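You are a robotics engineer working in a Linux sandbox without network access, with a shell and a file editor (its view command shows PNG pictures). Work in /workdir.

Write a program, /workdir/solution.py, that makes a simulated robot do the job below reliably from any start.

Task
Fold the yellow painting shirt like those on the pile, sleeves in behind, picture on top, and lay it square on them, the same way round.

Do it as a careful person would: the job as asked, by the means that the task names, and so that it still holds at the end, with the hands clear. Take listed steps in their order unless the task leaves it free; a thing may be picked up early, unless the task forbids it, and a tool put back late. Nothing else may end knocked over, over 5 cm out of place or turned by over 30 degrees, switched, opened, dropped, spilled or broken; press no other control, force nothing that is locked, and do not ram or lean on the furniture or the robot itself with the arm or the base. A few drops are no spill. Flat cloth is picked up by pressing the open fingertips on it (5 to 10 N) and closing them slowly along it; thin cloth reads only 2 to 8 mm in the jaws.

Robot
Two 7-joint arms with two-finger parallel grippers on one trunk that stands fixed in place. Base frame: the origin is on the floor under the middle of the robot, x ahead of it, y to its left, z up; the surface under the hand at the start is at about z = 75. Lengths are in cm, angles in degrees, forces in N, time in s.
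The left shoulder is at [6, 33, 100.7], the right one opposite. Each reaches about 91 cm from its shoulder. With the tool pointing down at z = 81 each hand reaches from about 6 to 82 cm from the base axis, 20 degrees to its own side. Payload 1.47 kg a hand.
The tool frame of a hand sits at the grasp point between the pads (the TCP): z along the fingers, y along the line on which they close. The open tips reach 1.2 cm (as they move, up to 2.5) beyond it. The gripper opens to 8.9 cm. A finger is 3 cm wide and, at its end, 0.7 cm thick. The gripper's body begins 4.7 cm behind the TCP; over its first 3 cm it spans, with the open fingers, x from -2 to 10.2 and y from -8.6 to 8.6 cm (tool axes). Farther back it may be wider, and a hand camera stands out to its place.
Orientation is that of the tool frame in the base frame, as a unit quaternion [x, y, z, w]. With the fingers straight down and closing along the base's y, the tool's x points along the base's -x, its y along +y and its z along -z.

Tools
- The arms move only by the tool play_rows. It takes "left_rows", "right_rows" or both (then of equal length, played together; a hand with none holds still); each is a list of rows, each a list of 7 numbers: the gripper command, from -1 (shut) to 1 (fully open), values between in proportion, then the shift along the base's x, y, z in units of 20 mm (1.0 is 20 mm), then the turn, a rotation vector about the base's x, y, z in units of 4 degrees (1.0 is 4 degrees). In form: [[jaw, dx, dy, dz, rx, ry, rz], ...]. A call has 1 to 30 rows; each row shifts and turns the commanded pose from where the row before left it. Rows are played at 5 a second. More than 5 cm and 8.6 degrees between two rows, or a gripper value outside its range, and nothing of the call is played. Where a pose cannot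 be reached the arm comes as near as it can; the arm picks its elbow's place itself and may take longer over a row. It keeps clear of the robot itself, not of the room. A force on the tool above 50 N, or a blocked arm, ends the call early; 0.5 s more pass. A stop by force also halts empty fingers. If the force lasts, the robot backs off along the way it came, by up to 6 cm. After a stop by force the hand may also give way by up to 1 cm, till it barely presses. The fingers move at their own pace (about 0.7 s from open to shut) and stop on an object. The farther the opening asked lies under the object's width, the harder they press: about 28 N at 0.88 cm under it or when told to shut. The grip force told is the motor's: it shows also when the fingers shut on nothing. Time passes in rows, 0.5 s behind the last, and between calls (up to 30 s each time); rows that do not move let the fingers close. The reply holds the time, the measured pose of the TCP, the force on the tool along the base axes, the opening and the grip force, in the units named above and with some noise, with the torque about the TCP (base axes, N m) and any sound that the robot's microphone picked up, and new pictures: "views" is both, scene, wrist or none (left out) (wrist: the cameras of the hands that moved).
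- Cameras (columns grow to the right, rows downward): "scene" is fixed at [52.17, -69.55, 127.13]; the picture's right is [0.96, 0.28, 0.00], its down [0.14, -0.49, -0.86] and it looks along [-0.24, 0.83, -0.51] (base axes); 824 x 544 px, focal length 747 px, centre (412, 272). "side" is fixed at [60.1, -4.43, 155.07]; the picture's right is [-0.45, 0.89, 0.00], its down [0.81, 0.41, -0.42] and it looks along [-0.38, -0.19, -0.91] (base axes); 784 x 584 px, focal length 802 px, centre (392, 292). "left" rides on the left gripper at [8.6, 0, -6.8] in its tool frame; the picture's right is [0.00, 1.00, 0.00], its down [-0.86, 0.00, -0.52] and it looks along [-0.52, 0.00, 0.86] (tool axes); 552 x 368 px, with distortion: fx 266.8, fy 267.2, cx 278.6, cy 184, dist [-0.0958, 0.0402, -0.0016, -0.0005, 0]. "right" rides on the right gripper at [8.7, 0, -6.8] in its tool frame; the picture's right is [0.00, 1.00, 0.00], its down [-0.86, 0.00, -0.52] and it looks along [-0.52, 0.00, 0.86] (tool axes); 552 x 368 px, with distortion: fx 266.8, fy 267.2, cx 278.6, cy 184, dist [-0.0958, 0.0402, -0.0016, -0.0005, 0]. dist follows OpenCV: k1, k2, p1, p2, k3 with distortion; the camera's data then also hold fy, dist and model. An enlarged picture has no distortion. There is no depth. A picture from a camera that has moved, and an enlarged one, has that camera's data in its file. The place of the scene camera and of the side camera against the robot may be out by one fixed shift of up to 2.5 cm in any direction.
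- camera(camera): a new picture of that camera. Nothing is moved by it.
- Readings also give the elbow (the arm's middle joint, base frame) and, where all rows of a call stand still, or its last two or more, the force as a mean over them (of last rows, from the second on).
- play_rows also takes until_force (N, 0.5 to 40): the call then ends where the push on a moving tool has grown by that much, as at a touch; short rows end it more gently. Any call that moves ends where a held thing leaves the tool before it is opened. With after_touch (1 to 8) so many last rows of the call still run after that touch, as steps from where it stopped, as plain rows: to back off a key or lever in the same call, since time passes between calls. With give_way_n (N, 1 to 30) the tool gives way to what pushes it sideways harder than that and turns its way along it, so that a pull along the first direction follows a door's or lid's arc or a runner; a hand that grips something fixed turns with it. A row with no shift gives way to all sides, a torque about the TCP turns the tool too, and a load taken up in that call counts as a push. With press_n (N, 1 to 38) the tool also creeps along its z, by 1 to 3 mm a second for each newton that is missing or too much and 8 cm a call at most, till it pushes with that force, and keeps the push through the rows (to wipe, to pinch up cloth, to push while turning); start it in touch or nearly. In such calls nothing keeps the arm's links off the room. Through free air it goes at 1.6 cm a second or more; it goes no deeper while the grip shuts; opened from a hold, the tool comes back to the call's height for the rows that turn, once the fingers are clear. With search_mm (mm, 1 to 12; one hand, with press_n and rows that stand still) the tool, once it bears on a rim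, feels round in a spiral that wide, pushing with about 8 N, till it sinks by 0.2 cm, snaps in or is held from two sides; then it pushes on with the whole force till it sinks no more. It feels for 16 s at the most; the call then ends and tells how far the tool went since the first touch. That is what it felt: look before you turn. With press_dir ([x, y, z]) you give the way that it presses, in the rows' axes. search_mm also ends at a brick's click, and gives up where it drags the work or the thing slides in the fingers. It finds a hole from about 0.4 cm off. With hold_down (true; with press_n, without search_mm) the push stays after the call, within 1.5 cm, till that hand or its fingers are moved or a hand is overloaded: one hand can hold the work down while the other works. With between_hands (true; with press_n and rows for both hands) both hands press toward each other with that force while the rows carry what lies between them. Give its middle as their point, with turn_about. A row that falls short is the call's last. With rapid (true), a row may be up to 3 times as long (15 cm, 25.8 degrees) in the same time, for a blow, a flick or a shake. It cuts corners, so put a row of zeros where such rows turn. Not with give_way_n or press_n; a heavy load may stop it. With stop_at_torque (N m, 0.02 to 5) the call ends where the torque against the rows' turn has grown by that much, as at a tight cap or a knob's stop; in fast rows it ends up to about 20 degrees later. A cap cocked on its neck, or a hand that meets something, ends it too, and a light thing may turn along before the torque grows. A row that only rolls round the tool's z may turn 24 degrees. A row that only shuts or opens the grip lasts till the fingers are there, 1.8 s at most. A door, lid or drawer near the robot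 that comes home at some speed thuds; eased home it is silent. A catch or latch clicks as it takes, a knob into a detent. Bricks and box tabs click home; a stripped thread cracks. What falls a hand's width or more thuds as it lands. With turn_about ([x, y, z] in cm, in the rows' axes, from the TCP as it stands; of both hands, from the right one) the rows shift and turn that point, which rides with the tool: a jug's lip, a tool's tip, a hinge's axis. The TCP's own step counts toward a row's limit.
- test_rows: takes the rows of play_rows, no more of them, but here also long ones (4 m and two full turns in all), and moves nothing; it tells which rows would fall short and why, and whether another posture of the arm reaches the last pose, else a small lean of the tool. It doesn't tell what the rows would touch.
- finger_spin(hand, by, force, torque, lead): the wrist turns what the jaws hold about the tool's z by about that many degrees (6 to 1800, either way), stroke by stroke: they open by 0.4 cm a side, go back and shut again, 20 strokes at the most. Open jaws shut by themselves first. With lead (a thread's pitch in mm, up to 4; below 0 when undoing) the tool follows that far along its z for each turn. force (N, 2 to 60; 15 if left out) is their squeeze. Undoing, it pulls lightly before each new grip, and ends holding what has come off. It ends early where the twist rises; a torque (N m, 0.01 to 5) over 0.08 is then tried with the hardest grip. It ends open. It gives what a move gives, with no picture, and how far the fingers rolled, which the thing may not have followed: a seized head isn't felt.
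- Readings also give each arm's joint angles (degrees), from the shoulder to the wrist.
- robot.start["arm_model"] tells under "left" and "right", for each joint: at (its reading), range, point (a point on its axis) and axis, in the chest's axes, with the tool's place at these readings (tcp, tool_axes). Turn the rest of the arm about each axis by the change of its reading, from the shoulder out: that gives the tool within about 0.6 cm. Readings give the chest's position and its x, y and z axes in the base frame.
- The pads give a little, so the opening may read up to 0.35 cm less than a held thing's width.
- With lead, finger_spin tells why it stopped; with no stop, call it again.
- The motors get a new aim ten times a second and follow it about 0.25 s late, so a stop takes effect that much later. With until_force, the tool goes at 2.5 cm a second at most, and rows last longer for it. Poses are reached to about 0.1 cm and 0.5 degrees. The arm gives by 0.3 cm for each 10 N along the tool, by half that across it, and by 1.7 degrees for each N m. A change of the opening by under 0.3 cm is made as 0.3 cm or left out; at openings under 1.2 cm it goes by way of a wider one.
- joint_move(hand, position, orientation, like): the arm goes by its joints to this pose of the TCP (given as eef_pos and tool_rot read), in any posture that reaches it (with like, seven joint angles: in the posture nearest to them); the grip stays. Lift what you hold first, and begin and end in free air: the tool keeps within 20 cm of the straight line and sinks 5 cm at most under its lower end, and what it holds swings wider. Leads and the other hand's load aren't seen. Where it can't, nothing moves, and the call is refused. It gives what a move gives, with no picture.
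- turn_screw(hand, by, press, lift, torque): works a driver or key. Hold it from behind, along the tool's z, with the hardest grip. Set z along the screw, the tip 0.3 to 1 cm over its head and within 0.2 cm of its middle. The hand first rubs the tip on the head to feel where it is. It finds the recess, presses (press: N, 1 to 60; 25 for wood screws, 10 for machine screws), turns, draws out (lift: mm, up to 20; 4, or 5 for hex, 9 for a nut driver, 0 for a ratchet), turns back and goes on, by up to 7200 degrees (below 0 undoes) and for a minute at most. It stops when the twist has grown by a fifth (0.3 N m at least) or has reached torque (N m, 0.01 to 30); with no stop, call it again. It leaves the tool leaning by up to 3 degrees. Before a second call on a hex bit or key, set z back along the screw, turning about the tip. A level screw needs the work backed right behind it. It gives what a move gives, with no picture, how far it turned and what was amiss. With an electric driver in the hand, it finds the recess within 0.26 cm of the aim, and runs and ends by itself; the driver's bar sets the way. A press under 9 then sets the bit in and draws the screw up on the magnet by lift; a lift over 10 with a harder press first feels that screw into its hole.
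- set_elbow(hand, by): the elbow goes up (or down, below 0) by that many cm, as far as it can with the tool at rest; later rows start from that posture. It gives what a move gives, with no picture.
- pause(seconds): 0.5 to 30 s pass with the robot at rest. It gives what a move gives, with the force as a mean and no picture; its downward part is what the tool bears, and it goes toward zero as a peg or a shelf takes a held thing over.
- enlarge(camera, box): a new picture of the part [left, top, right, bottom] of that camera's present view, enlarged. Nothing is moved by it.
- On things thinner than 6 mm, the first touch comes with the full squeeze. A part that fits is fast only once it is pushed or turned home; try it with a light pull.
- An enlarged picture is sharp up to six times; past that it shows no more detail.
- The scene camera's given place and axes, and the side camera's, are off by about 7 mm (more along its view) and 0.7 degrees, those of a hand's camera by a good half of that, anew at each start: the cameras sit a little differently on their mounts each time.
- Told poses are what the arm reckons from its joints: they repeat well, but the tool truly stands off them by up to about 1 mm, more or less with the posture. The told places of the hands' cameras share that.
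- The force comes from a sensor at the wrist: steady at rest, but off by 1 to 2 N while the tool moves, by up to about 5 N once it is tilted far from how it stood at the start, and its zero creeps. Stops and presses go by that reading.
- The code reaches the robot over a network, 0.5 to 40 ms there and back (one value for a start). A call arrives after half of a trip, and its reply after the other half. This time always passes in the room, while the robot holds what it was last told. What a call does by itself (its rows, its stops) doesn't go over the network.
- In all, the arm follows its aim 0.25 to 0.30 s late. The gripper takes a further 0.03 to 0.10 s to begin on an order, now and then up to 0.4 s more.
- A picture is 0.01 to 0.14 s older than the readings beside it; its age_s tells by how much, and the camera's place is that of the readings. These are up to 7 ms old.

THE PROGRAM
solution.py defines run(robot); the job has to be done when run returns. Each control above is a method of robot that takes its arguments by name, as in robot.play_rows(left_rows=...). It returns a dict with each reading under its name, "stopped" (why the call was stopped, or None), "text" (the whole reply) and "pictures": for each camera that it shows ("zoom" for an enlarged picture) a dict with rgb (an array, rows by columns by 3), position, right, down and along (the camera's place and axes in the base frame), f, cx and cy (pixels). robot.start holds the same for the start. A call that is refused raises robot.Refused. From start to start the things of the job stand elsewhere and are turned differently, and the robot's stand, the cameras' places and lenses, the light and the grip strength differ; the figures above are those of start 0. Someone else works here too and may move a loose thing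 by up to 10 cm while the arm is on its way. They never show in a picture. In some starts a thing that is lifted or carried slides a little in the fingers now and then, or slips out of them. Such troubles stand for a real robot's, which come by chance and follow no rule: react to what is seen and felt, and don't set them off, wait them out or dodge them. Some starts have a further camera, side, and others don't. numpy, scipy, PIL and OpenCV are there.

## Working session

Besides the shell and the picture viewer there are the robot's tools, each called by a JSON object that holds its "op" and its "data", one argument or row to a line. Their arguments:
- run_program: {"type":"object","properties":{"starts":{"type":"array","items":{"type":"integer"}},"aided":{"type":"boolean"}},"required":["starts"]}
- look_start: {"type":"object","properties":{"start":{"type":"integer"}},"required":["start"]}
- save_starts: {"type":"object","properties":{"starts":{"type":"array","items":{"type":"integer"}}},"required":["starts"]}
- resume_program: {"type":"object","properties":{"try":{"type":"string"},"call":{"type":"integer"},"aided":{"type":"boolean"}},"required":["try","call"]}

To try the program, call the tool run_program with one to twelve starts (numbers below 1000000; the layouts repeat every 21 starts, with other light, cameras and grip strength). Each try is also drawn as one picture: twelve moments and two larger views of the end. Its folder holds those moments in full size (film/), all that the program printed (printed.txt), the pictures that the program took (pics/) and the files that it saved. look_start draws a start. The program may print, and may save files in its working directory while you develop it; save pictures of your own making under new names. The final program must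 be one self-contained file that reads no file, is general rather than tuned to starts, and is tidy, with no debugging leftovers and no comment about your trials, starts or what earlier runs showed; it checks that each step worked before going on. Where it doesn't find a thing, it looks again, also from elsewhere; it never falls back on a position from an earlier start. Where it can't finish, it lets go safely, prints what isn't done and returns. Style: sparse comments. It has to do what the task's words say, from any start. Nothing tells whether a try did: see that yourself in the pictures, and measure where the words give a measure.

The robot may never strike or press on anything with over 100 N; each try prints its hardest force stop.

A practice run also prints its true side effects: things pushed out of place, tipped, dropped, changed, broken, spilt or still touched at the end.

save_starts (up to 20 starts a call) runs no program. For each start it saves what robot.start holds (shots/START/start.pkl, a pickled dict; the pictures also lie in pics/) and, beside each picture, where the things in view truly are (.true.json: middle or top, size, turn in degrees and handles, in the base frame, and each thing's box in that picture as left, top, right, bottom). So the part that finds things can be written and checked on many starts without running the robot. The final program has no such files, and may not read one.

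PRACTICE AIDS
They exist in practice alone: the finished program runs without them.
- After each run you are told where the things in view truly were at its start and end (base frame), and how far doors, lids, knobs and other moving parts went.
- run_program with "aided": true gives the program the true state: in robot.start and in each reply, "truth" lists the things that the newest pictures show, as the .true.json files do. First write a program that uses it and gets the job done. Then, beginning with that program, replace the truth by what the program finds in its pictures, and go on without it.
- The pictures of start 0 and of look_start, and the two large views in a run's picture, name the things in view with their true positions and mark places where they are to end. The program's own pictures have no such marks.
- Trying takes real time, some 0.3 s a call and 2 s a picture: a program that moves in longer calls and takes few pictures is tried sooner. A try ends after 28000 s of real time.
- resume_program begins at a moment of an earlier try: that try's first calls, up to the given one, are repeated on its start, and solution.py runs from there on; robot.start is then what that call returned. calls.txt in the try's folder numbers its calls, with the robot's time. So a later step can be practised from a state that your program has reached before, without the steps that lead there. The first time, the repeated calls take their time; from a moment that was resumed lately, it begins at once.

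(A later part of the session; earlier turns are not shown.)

View /workdir/pics/a.png

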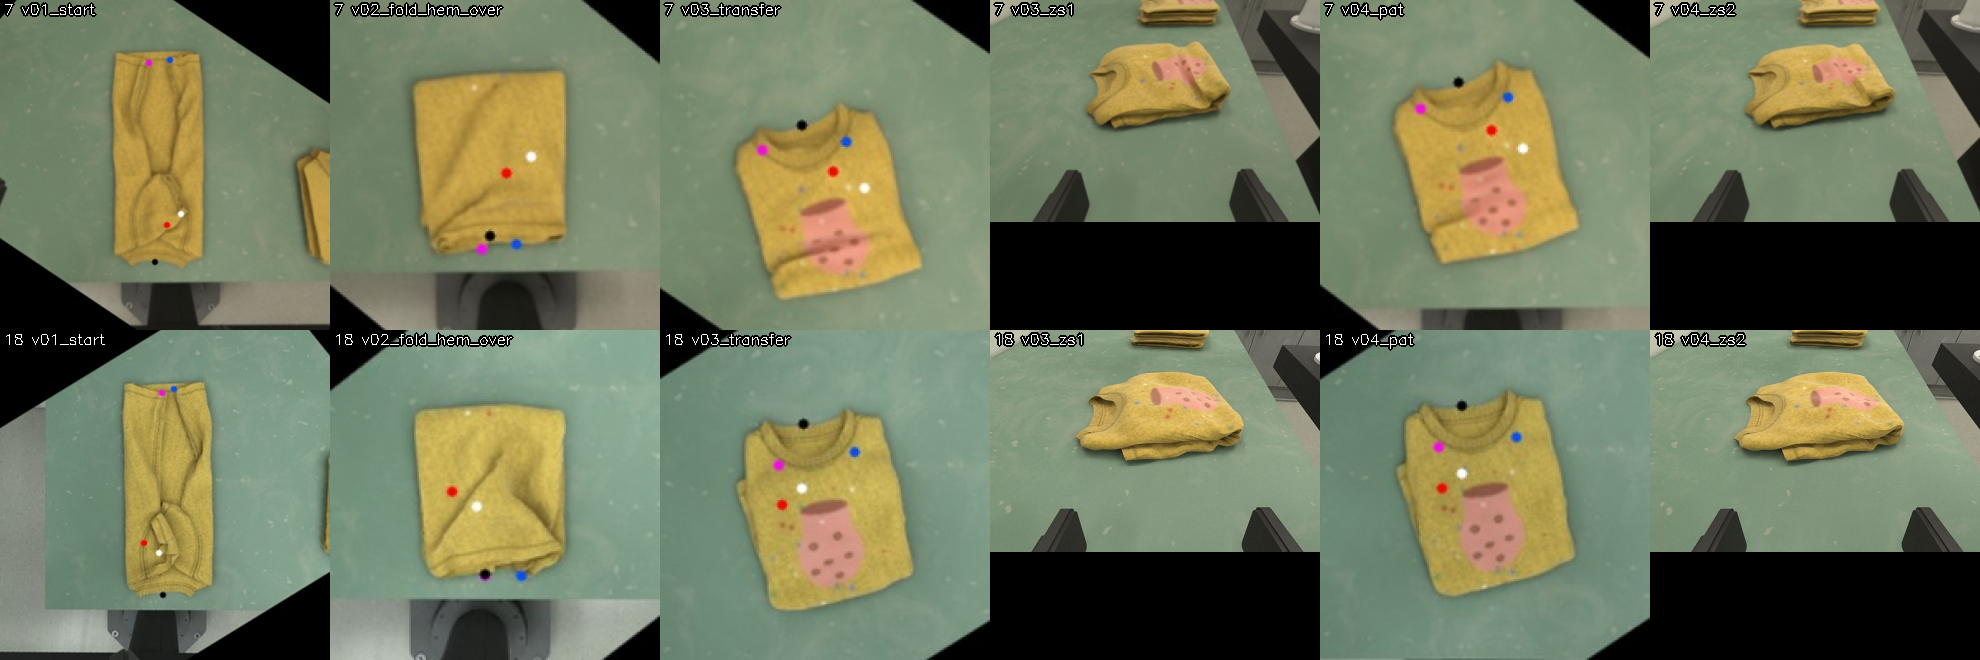

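```bash
cd /workdir; wc -l dev/core.py dev/job.py dev/dbg.py dev/hooks.py; cat dev/core.py
```

```text
  516 dev/core.py
  526 dev/job.py
   66 dev/dbg.py
   69 dev/hooks.py
 1177 total
"""Spreads the crumpled shirt face down, folds it and lays it on the pile. Lengths in cm, angles in degrees."""
import itertools

import cv2
import numpy as np
from scipy.spatial.transform import Rotation

HANDS = ("left", "right")
SIDE = {"left": 1, "right": -1}
OTHER = {"left": "right", "right": "left"}
SHOULDER = {h: np.array([6.0, 33.0 * SIDE[h], 100.7]) for h in HANDS}
WRIST_SPAN = (22.5, 62.5)
FULL_OPEN = 8.9
TIP = 2.45

# In tool axes, from the shut fingertips.
CAMERA_AT = np.array([8.65, 0.0, -9.25])
CAMERA_TILT = 31.1
HAND_CORNERS = np.array([[-2, 7, -7], [-2, -7, -7], [4, 7, -7], [4, -7, -7], [11, 2, -8], [11, -2, -8], [-6, 0, -11]])
HAND_BALLS = np.array([[0, 0, -2.5, 3], [0, 4.5, -7.5, 3], [0, -4.5, -7.5, 3], [8.7, 0, -10, 3], [-4, 0, -13.5, 3],
                       [0, 0, -12.5, 5.5], [0, 0, -20.5, 5.5], [0, 0, -28.5, 6.5]])

TABLE = 75.0
HEM = 31.6
LENGTH = 43.5
CUFF = 9.8
BITE = 3.0
CELL = 0.2


class Trouble(Exception):
    """A step did not work out."""


# ---------------------------------------------------------------- geometry

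def unit(v):
    v = np.asarray(v, float)
    return v / max(np.linalg.norm(v), 1e-9)


def heading(deg):
    return np.array([np.cos(np.radians(deg)), np.sin(np.radians(deg))])


def bearing(v):
    return float(np.degrees(np.arctan2(v[1], v[0])))


def wrap(deg, period=360):
    return (deg + period / 2) % period - period / 2


def dist(a, b):
    return float(np.linalg.norm(np.subtract(a, b)))


def signed_area(polygon):
    x, y = np.asarray(polygon).T
    return float(x @ np.roll(y, -1) - y @ np.roll(x, -1)) / 2


def centroid(polygon):
    m = cv2.moments(np.asarray(polygon, np.float32))
    return np.array([m["m10"], m["m01"]]) / m["m00"]


def depth_in(polygon, point):
    return cv2.pointPolygonTest(np.asarray(polygon, np.float32), (float(point[0]), float(point[1])), True)


def hull(points):
    return cv2.convexHull(np.asarray(points, np.float32))[:, 0].astype(float)


def overlap(a, b):
    return cv2.intersectConvexConvex(np.float32(a), np.float32(b))[0] > 0


class Frame:
    """A place on the table with a size: u points to the collar, v to the left of that."""

    def __init__(self, origin, turn, size=(0, 0)):
        self.origin, self.turn, self.size = np.asarray(origin, float), turn, np.asarray(size, float)
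        self.u, self.v = heading(turn), heading(turn + 90)

    def world(self, points):
        return self.origin + np.asarray(points, float) @ [self.u, self.v]

    def local(self, points):
        return (np.asarray(points, float) - self.origin) @ np.transpose([self.u, self.v])

    def corners(self, margin=0.0):
        return self.world(np.array([(1, 1), (-1, 1), (-1, -1), (1, -1)]) * (self.size / 2 + margin))

    def pushed(self, way, length, turn):
        chord = length * np.sinc(turn / 360) * heading(self.turn + way + turn / 2)
        return Frame(self.origin + chord, self.turn + turn, self.size)


# ---------------------------------------------------------------- arms
# A pose is [x, y, z, az, tx, ty, opening]: the place of the shut fingertips, the bearing of the hand's
# camera side, and the lean by which the fingertips swing away from straight down.

def orientation(az, tx=0.0, ty=0.0):
    return Rotation.from_rotvec([ty, -tx, 0], degrees=True) * Rotation.from_euler("ZX", [az, 180], degrees=True)


def finger_axis(lean):
    size = np.radians(np.linalg.norm(lean))
    return np.r_[unit(lean) * np.sin(size), -np.cos(size)]


def heel(lean):
    """Where the fingertips' middle is when their lower corner stands on the origin."""
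    tilt = np.linalg.norm(lean)
    return 1.5 * np.r_[unit(lean) * np.cos(np.radians(tilt)) * min(1, tilt / 40), np.sin(np.radians(tilt))]


def outward(hand, p):
    return bearing(np.asarray(p)[:2] - SHOULDER[hand][:2])


def radius(hand, p):
    return dist(np.asarray(p)[:2], SHOULDER[hand][:2])


def wrist_of(hand, p, lean):
    z = finger_axis(lean)
    arm = np.asarray(p) - SHOULDER[hand] - 27.15 * z
    return SHOULDER[hand] + arm - 7.6 * unit(arm - z * (arm @ z))


def strain(hand, p, lean):
    """By how much a pose puts the wrist too far from the shoulder, or (below 0) too near."""
    span = dist(wrist_of(hand, p, lean), SHOULDER[hand])
    return span - np.clip(span, *WRIST_SPAN)


def within_reach(hand, pose):
    """The pose, leant as far as the arm needs to get there, with the hand's body clear of the table."""
    pose = pose.copy()
    out = heading(outward(hand, pose))
    now = strain(hand, pose[:3], pose[4:6])
    while now and np.linalg.norm(pose[4:6]) < 75:
        lean = pose[4:6] + np.sign(now) * out
        then = strain(hand, pose[:3], lean)
        if abs(then) >= abs(now):
            break
        pose[4:6], now = lean, then
    pose[2] = max(pose[2], TABLE + 0.7 - orientation(*pose[3:6]).apply(HAND_CORNERS)[:, 2].min())
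    return pose


def arm_balls(hand, p, az, lean):
    """Centres and radii of balls that cover hand and forearm."""
    wrist = wrist_of(hand, p, lean)
    line = wrist - SHOULDER[hand]
    span = min(np.linalg.norm(line), 64.8)
    along = (span ** 2 + 29.8 ** 2 - 35.1 ** 2) / (2 * span)
    up = unit([0, 0, 1] - unit(line) * unit(line)[2])
    elbow = SHOULDER[hand] + unit(line) * along + up * np.sqrt(max(29.8 ** 2 - along ** 2, 0))
    forearm = [np.r_[wrist + (elbow - wrist) * t, 6.5] for t in np.linspace(0, 1, 5)]
    return np.vstack([np.c_[p + orientation(az, *lean).apply(HAND_BALLS[:, :3]), HAND_BALLS[:, 3]], forearm])


def gap(balls, others):
    apart = np.linalg.norm(balls[:, None, :3] - others[:, :3], axis=2)
    return float(np.min(apart - balls[:, 3:] - others[:, 3]))


def each(hands, **fields):
    return {h: dict(fields) for h in hands}


def parked(hand):
    return dict(p=np.r_[SHOULDER[hand][:2] + [32, 12 * SIDE[hand]], TABLE + 34], az=20 * SIDE[hand], lean=(0, 0))


def viewing_pose(hand, target, height):
    """Pose whose camera has the target in the part of its picture that the fingers leave free."""
    az = outward(hand, target)
    for back in np.arange(0, 45, 2.0):
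        eye = np.r_[target[:2] - back * heading(az), TABLE + height]
        lean = heading(az) * (CAMERA_TILT - 9.5 + np.degrees(np.arctan2(back, height)))
        p = eye - orientation(az, *lean).apply(CAMERA_AT)
        if strain(hand, p, lean) <= 0:
            break
    return dict(p=p, az=az, lean=lean, w=FULL_OPEN)


class Arms:
    FIELDS = {"p": slice(0, 3), "xy": slice(0, 2), "z": 2, "az": 3, "lean": slice(4, 6), "w": 6}

    def __init__(self, robot):
        self.robot = robot
        self.reply = robot.start
        self.pose = {}
        for h in HANDS:
            self._read_pose(h)

    def _read_pose(self, hand):
        z = self.rotation(hand).as_matrix()[:, 2]
        lean = unit(z[:2]) * np.degrees(np.arccos(np.clip(-z[2], -1, 1)))
        upright = Rotation.from_rotvec([-lean[1], lean[0], 0], degrees=True) * self.rotation(hand)
        wound = outward(hand, self.tip(hand)) + SIDE[hand] * self.reply[hand + "_joint angles"][6]
        az = wound + wrap(bearing(upright.as_matrix()[:, 0]) - wound)
        opening = 0.0 if self.reply[hand + "_gripper_force"] > 5 else self.reply[hand + "_gripper_width"]
        self.pose[hand] = np.r_[self.tip(hand), az, lean, opening]

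    def rotation(self, hand):
        return Rotation.from_quat(self.reply[hand + "_tool_rot"])

    def tip(self, hand):
        return self.reply[hand + "_eef_pos"] + self.rotation(hand).apply([0, 0, TIP])

    def holds(self, hand):
        return self.pose[hand][6] < 0.1 and self.reply[hand + "_gripper_width"] > 0.08

    def _sample(self, ways, speed, spin):
        hands = [h for h in HANDS if any(h in way for way in ways)]
        now = {h: np.r_[self.tip(h), self.pose[h][3:]] for h in hands}
        track = {h: [] for h in hands}
        for way in ways:
            goal = {h: now[h].copy() for h in hands}
            for h in hands:
                for key, value in way.get(h, {}).items():
                    if key == "by":
                        goal[h][:3] += value
                    else:
                        goal[h][self.FIELDS[key]] = value
            count = way.get("rows", 1)
            if "rows" not in way:
                for h in hands:
                    change = within_reach(h, goal[h]) - within_reach(h, now[h])
                    seconds = max(np.linalg.norm(change[:3]) / way.get("speed", speed), np.linalg.norm(change[3:6]) / spin)
                    count = max(count, int(np.ceil(5 * seconds)))
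            for h in hands:
                track[h] += [within_reach(h, now[h] + (goal[h] - now[h]) * (i + 1) / count) for i in range(count)]
            now = goal
        return track

    def _rows(self, hand, poses, scale):
        p, turn = np.array(self.reply[hand + "_eef_pos"], float), self.rotation(hand)
        rows = []
        for pose in poses:
            shift = pose[:3] - TIP * finger_axis(pose[4:6]) - p
            shift *= min(1, scale * 4.95 / max(1e-6, np.linalg.norm(shift)))
            spin = (orientation(*pose[3:6]) * turn.inv()).as_rotvec(degrees=True)
            spin *= min(1, scale * 8.55 / max(1e-6, np.linalg.norm(spin)))
            jaw = np.clip(2 * pose[6] / FULL_OPEN - 1, -1, 1)
            rows.append([float(v) for v in (jaw, *shift / 2, *spin / 4)])
            p, turn = p + shift, Rotation.from_rotvec(spin, degrees=True) * turn
        return rows

    def move(self, *ways, speed=23.0, **options):
        """Plays waypoints {hand: {field: value}}; tells whether all were played."""
        scale = 2 if options.get("rapid") else 1
        track = self._sample(ways, speed, 39 * scale)
        for first in range(0, len(next(iter(track.values()))), 30):
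            part = {h: poses[first:first + 30] for h, poses in track.items()}
            rows = {h + "_rows": self._rows(h, poses, scale) for h, poses in part.items()}
            self.reply = self.robot.play_rows(**rows, **options)
            for h, poses in part.items():
                self.pose[h] = poses[-1]
                if self.reply["stopped"]:
                    self._read_pose(h)
            if self.reply["stopped"]:
                return False
        return True

    def _straighten(self, hand, pose):
        """Goes to a pose by the joints, in the plain elbow-up posture."""
        out = outward(hand, pose)
        like = [-SIDE[hand] * out, -10, 0, 100, 0, 80, SIDE[hand] * (pose[3] - out)]
        try:
            self.reply = self.robot.joint_move(
                hand=hand, position=(pose[:3] - TIP * finger_axis(pose[4:6])).tolist(),
                orientation=orientation(*pose[3:6]).as_quat().tolist(), like=[float(v) for v in like])
        except self.robot.Refused:
            return
        self._read_pose(hand)

    def fly(self, poses):
        """Brings empty hands to poses through free air."""
        for h in poses:
            joints = self.reply[h + "_joint angles"]
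            if max(abs(joints[0]) - 40, abs(joints[2]), abs(joints[4])) > 85:
                self.move({h: parked(h)}, speed=35, rapid=True)
                self._straighten(h, self.pose[h])
        for _ in range(3):
            if self.move(poses, speed=35, rapid=True) and all(dist(self.tip(h), self.pose[h][:3]) < 1.5 for h in poses):
                return
            for h in poses:
                self._read_pose(h)
            self.move(each(poses, by=[0, 0, 5]), {h: parked(h) for h in poses})
            for h in poses:
                self._straighten(h, self.pose[h])
        raise Trouble("an arm does not get to its place")

    def picture(self, hand, box=None):
        if box is None:
            return self.robot.camera(camera=hand)["pictures"][hand]
        return self.robot.enlarge(camera=hand, box=list(box))["pictures"]["zoom"]


def pinch_options(hand, grip, slack, wall, facing):
    """Poses in which the shut fingertips stand on a grip (spot, way inward), with their cost."""
    spot, inward = grip
    out = outward(hand, spot)
    options = []
    for turn in range(-180, 180, 15):
        az = out + wrap(bearing(inward) + 90 + turn - out)
        if abs(wrap(turn, 180)) > slack or abs(az - out) > 135:
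            continue
        for size in (0, -8, 8, -15, 15, -21, 22, 29, 36, 43, 50):
            lean = heading(az) * size
            p = np.r_[spot, TABLE] + heel(lean)
            if strain(hand, p, lean) or strain(hand, p + [0, 0, 3], lean):
                continue
            balls = arm_balls(hand, p, az, lean)
            if np.max(balls[:, 0] + balls[:, 3]) < wall:
                cost = 0.6 * abs(wrap(turn, 180)) + 0.7 * abs(size) + 0.15 * abs(az - (out if facing is None else facing))
                options.append((cost, {hand: dict(p=p, az=az, lean=lean)}, balls))
    return options


def plan_pinch(grips, slack, wall, facing=None):
    """Cost and poses for {hand: grip}, with the two arms clear of each other."""
    options = [pinch_options(h, grip, slack, wall, facing) for h, grip in grips.items()]
    for choice in sorted(itertools.product(*options), key=lambda choice: sum(option[0] for option in choice)):
        costs, poses, balls = zip(*choice)
        if len(choice) == 1 or gap(*balls) > 1:
            return sum(costs), {**poses[0], **poses[-1]}
    return np.inf, None


# ---------------------------------------------------------------- cameras

def project(pic, points):
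    ray = np.asarray(points, float) - pic["position"]
    depth = np.maximum(ray @ pic["along"], 1e-3)
    x, y = np.clip(ray @ pic["right"] / depth, -1.6, 1.6), np.clip(ray @ pic["down"] / depth, -1.6, 1.6)
    if "dist" in pic:
        k1, k2, p1, p2, k3 = pic["dist"]
        r = x * x + y * y
        x, y = x * k + 2 * p1 * x * y + p2 * (r + 2 * x * x), y * k + p1 * (r + 2 * y * y) + 2 * p2 * x * y
    return np.stack([pic["cx"] + pic["f"] * x, pic["cy"] + pic.get("fy", pic["f"]) * y], -1)


def colour_ratios(rgb):
    log = np.log(cv2.GaussianBlur(rgb.astype(np.float32), (0, 0), 0.8) + 4)
    return log[..., 0] - log[..., 1], log[..., 1] - log[..., 2], log[..., 1]


def disc(cm):
    size = 2 * int(round(cm / CELL)) + 1
    return cv2.getStructuringElement(cv2.MORPH_ELLIPSE, (size, size))


class View:
    """A picture redrawn as a map of a level plane; rows run along x, columns along y."""

    def __init__(self, pic, centre, height, half=50.0):
        self.pic, self.height = pic, height
        self.eye = np.asarray(pic["position"], float)
        self.origin = np.asarray(centre, float)[:2] - half
        steps = np.arange(int(2 * half / CELL)) * CELL
        x, y = np.meshgrid(steps + self.origin[0], steps + self.origin[1], indexing="ij")
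        self.xy = np.stack([x, y], -1)
        uv = project(pic, np.dstack([x, y, np.full_like(x, height)])).astype(np.float32)
        red, yellow, light = colour_ratios(pic["rgb"])
        lit = light > np.percentile(light, 60) - 0.85
        top = lit & (red < np.percentile(red[lit], 15))
        layers = np.dstack([red - np.median(red[top]), yellow - np.median(yellow[top]), lit]).astype(np.float32)
        red, yellow, lit = np.moveaxis(cv2.remap(layers, uv[..., 0], uv[..., 1], cv2.INTER_LINEAR), -1, 0)
        self.cloth = (red + 0.4 * yellow > 0.33) & ((lit > 0.9) | (yellow > 0.4))
        self.seen = (lit > 0.9) | self.cloth
        self.pink = self.cloth & (red > 0.4) & (yellow < 0.2)
        self.table = self.seen & (red - 0.4 * yellow < 0.1) & ~self.cloth

    def cells(self, points):
        return (np.asarray(points) - self.origin)[..., ::-1] / CELL

    def fill(self, polygon):
        mask = np.zeros(self.cloth.shape, np.uint8)
        cv2.fillPoly(mask, [np.round(self.cells(polygon) * 16).astype(np.int32)], 1, shift=4)
        return mask

    def sample(self, layer, points):
        at = self.cells(points).astype(np.float32)
        return cv2.remap(layer, at[..., 0], at[..., 1], cv2.INTER_LINEAR, borderMode=cv2.BORDER_REPLICATE)

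    def scale(self, height):
        """How much larger things at another height show in this map."""
        return (self.eye[2] - self.height) / (self.eye[2] - height)

    def hidden_by(self, polygon, top):
        seen_at = [self.eye[:2] + (polygon - self.eye[:2]) * self.scale(z) for z in (TABLE, top)]
        return self.fill(hull(np.vstack(seen_at))) > 0

    def outlines(self, mask, least=60.0, neck=0.4):
        """Anticlockwise outlines of a mask's patches, largest first."""
        mask = cv2.morphologyEx(mask.astype(np.uint8), cv2.MORPH_OPEN, disc(neck))
        found = cv2.findContours(mask, cv2.RETR_EXTERNAL, cv2.CHAIN_APPROX_NONE)[0]
        found = [c[:, 0, ::-1] * CELL + self.origin for c in found if cv2.contourArea(c) * CELL ** 2 > least]
        return sorted((c if signed_area(c) > 0 else c[::-1] for c in found), key=signed_area, reverse=True)

    def whole(self, outline):
        rim = cv2.dilate(self.fill(outline), disc(1.2)) > cv2.dilate(self.fill(outline), disc(0.6))
        return np.count_nonzero(rim & ~self.seen) * CELL ** 2 < 1.5

    def print_on(self, outline):
        """The points of the shirt's pink picture that show inside an outline."""
        pink = cv2.morphologyEx(self.pink.astype(np.uint8), cv2.MORPH_OPEN, disc(0.4))
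        return self.xy[(pink & self.fill(outline)) > 0]

    def block(self, outline, turn, foot):
        """The frame of a folded garment whose top lies in this map's plane and whose sides go down to foot."""
        axes = Frame(self.eye[:2], turn)
        low, high = axes.local(outline).min(0), axes.local(outline).max(0)
        low, high = np.where(low > 0, low / self.scale(foot), low), np.where(high < 0, high / self.scale(foot), high)
        return Frame(axes.world((low + high) / 2), turn, high - low + CELL)


# ---------------------------------------------------------------- shapes

def side_at(points, u, side, spread=1.5):
    """How far an outline, given in the shirt's frame, reaches to one side at a place along it."""
    return np.max(side * points[abs(points[:, 0] - u) < spread, 1], initial=-99)


def end_at(points, v, end, spread=1.5):
    return end * side_at(points[:, ::-1], v, end, spread)


def fit_shape(view, outline, rim, body, turn=None):
    """Misfits and frames, best first, in which the rim points lie on the outline and the body points inside it."""
    inside = view.fill(outline)
    depth = CELL * (cv2.distanceTransform(inside, cv2.DIST_L2, 5) - cv2.distanceTransform(1 - inside, cv2.DIST_L2, 5))
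    model = np.array(rim + body) @ [1, 1j]

    def misfit(poses):
        at = (poses[:, :2] @ [1, 1j])[:, None] + np.exp(1j * np.radians(poses[:, 2:])) * model
        on, within = np.split(view.sample(depth, np.stack([at.real, at.imag], -1)), [len(rim)], axis=1)
        askew = 0 if turn is None else abs(wrap(poses[:, 2] - turn)) > 35
        return np.sqrt(np.minimum(on ** 2, 25).mean(1)) + 0.5 * np.clip(-within, 0, 5).mean(1) + 5 * askew

    span = int(0.3 * np.ptp(model.imag) / CELL)
    chords = np.roll(outline, -span, 0) - np.roll(outline, span, 0)
    seeds = np.c_[outline, np.degrees(np.arctan2(chords[:, 1], chords[:, 0])) + 90][::span // 4]
    steps = np.array(list(itertools.product(range(-2, 3), repeat=3))) * [1, 1, 60 / span ** 0.75]
    fits = []
    for pose in seeds[np.argsort(misfit(seeds))[:14]]:
        for size in (1.0, 0.5, 0.25, 0.1):
            pose = pose + size * steps[np.argmin(misfit(pose + size * steps))]
        fits.append((misfit(pose[None])[0], Frame(pose[:2], pose[2])))
    return sorted(fits, key=lambda fit: fit[0])


def find_hem(view, outline, expected):
    """The frame on the hem's middle, if the hem lies open; a rough fit will do where it was expected."""
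    rim = [(0, v) for v in np.linspace(-14.5, 14.5, 11)] + list(itertools.product(np.linspace(1.5, 17, 6), (HEM / 2, -HEM / 2)))
    body = list(itertools.product(np.linspace(6, 24, 4), np.linspace(-12, 12, 4)))
    for turn, limit in ((None, 0.5), (expected, 0.5 if expected is None else 1.2)):
        error, hem = fit_shape(view, outline, rim, body, turn)[0]
        if error < limit:
            return hem
    return None


def find_cuffs(view, outline):
    """The upper corners of sleeve ends that lie open, best first."""
    fits = []
    for s in (1, -1):
        rim = [(0, v) for v in np.linspace(-4.2, 4.2, 5)] + [(u, s * (CUFF / 2 + 0.08 * u)) for u in range(1, 12, 2)]
        rim += [(u, -s * (CUFF / 2 + 0.15 * u)) for u in (1, 2, 3)]
        body = list(itertools.product((3, 7, 11, 15), (-3, 0, 3)))
        fits += [(error, cuff.world([0, s * CUFF / 2])) for error, cuff in fit_shape(view, outline, rim, body)]
    return [corner for error, corner in sorted(fits, key=lambda fit: fit[0]) if error < 0.47]


def find_neck(shirt, outline):
    """The point midway between the collar's two corners."""
    points = shirt.local(outline)
    middle = points[points[:, 0] > points[:, 0].max() - 1.5, 1]
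    points = points[abs(points[:, 1] - np.clip((middle.min() + middle.max()) / 2, -2, 2)) < 9]
    return shirt.world(np.mean([points[np.argmax(points[:, 0] + 0.25 * s * points[:, 1])] for s in (1, -1)], 0))


def side_grip(hem, outline, side, inset=2.0):
    """Grip across a side edge, next to the hem's corner."""
    points = hem.local(outline)
    near = points[points[:, 0] < 7]
    u = near[np.argmax(side * near[:, 1] - near[:, 0]), 0] + inset
    return hem.world([u, side * (side_at(points, u, side) - BITE)]), -side * hem.v


def end_grip(shirt, outline, v, end):
    """Grip across the hem's edge (end -1) or the shoulders' edge (end 1)."""
    return shirt.world([end_at(shirt.local(outline), v, end) - end * BITE, v]), -end * shirt.u


def tip_grip(outline, tip):
    inward = unit(outline[np.linalg.norm(outline - tip, axis=1) < 7].mean(0) - tip + 0.01 * (centroid(outline) - tip))
    return tip + BITE * inward, inward


def lies_flat(hem, outline):
    points = hem.local(outline)
    sides = np.array([[side_at(points, u, s, 0.5) for u in range(4, 21, 4)] for s in (1, -1)])
    sleeves = np.array([side_at(points, 32, s, 7) for s in (1, -1)])
    tops = np.array([[end_at(points, s * v, 1) for v in (5, 11)] for s in (1, -1)])
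    return (np.all(abs(sides - HEM / 2) < 1.3) and np.all(sleeves > HEM / 2 + 2.5)
            and np.all(abs(tops - [LENGTH, LENGTH - 2.5]) < 2.2) and np.all(abs(tops[0] - tops[1]) < 1.8))
```

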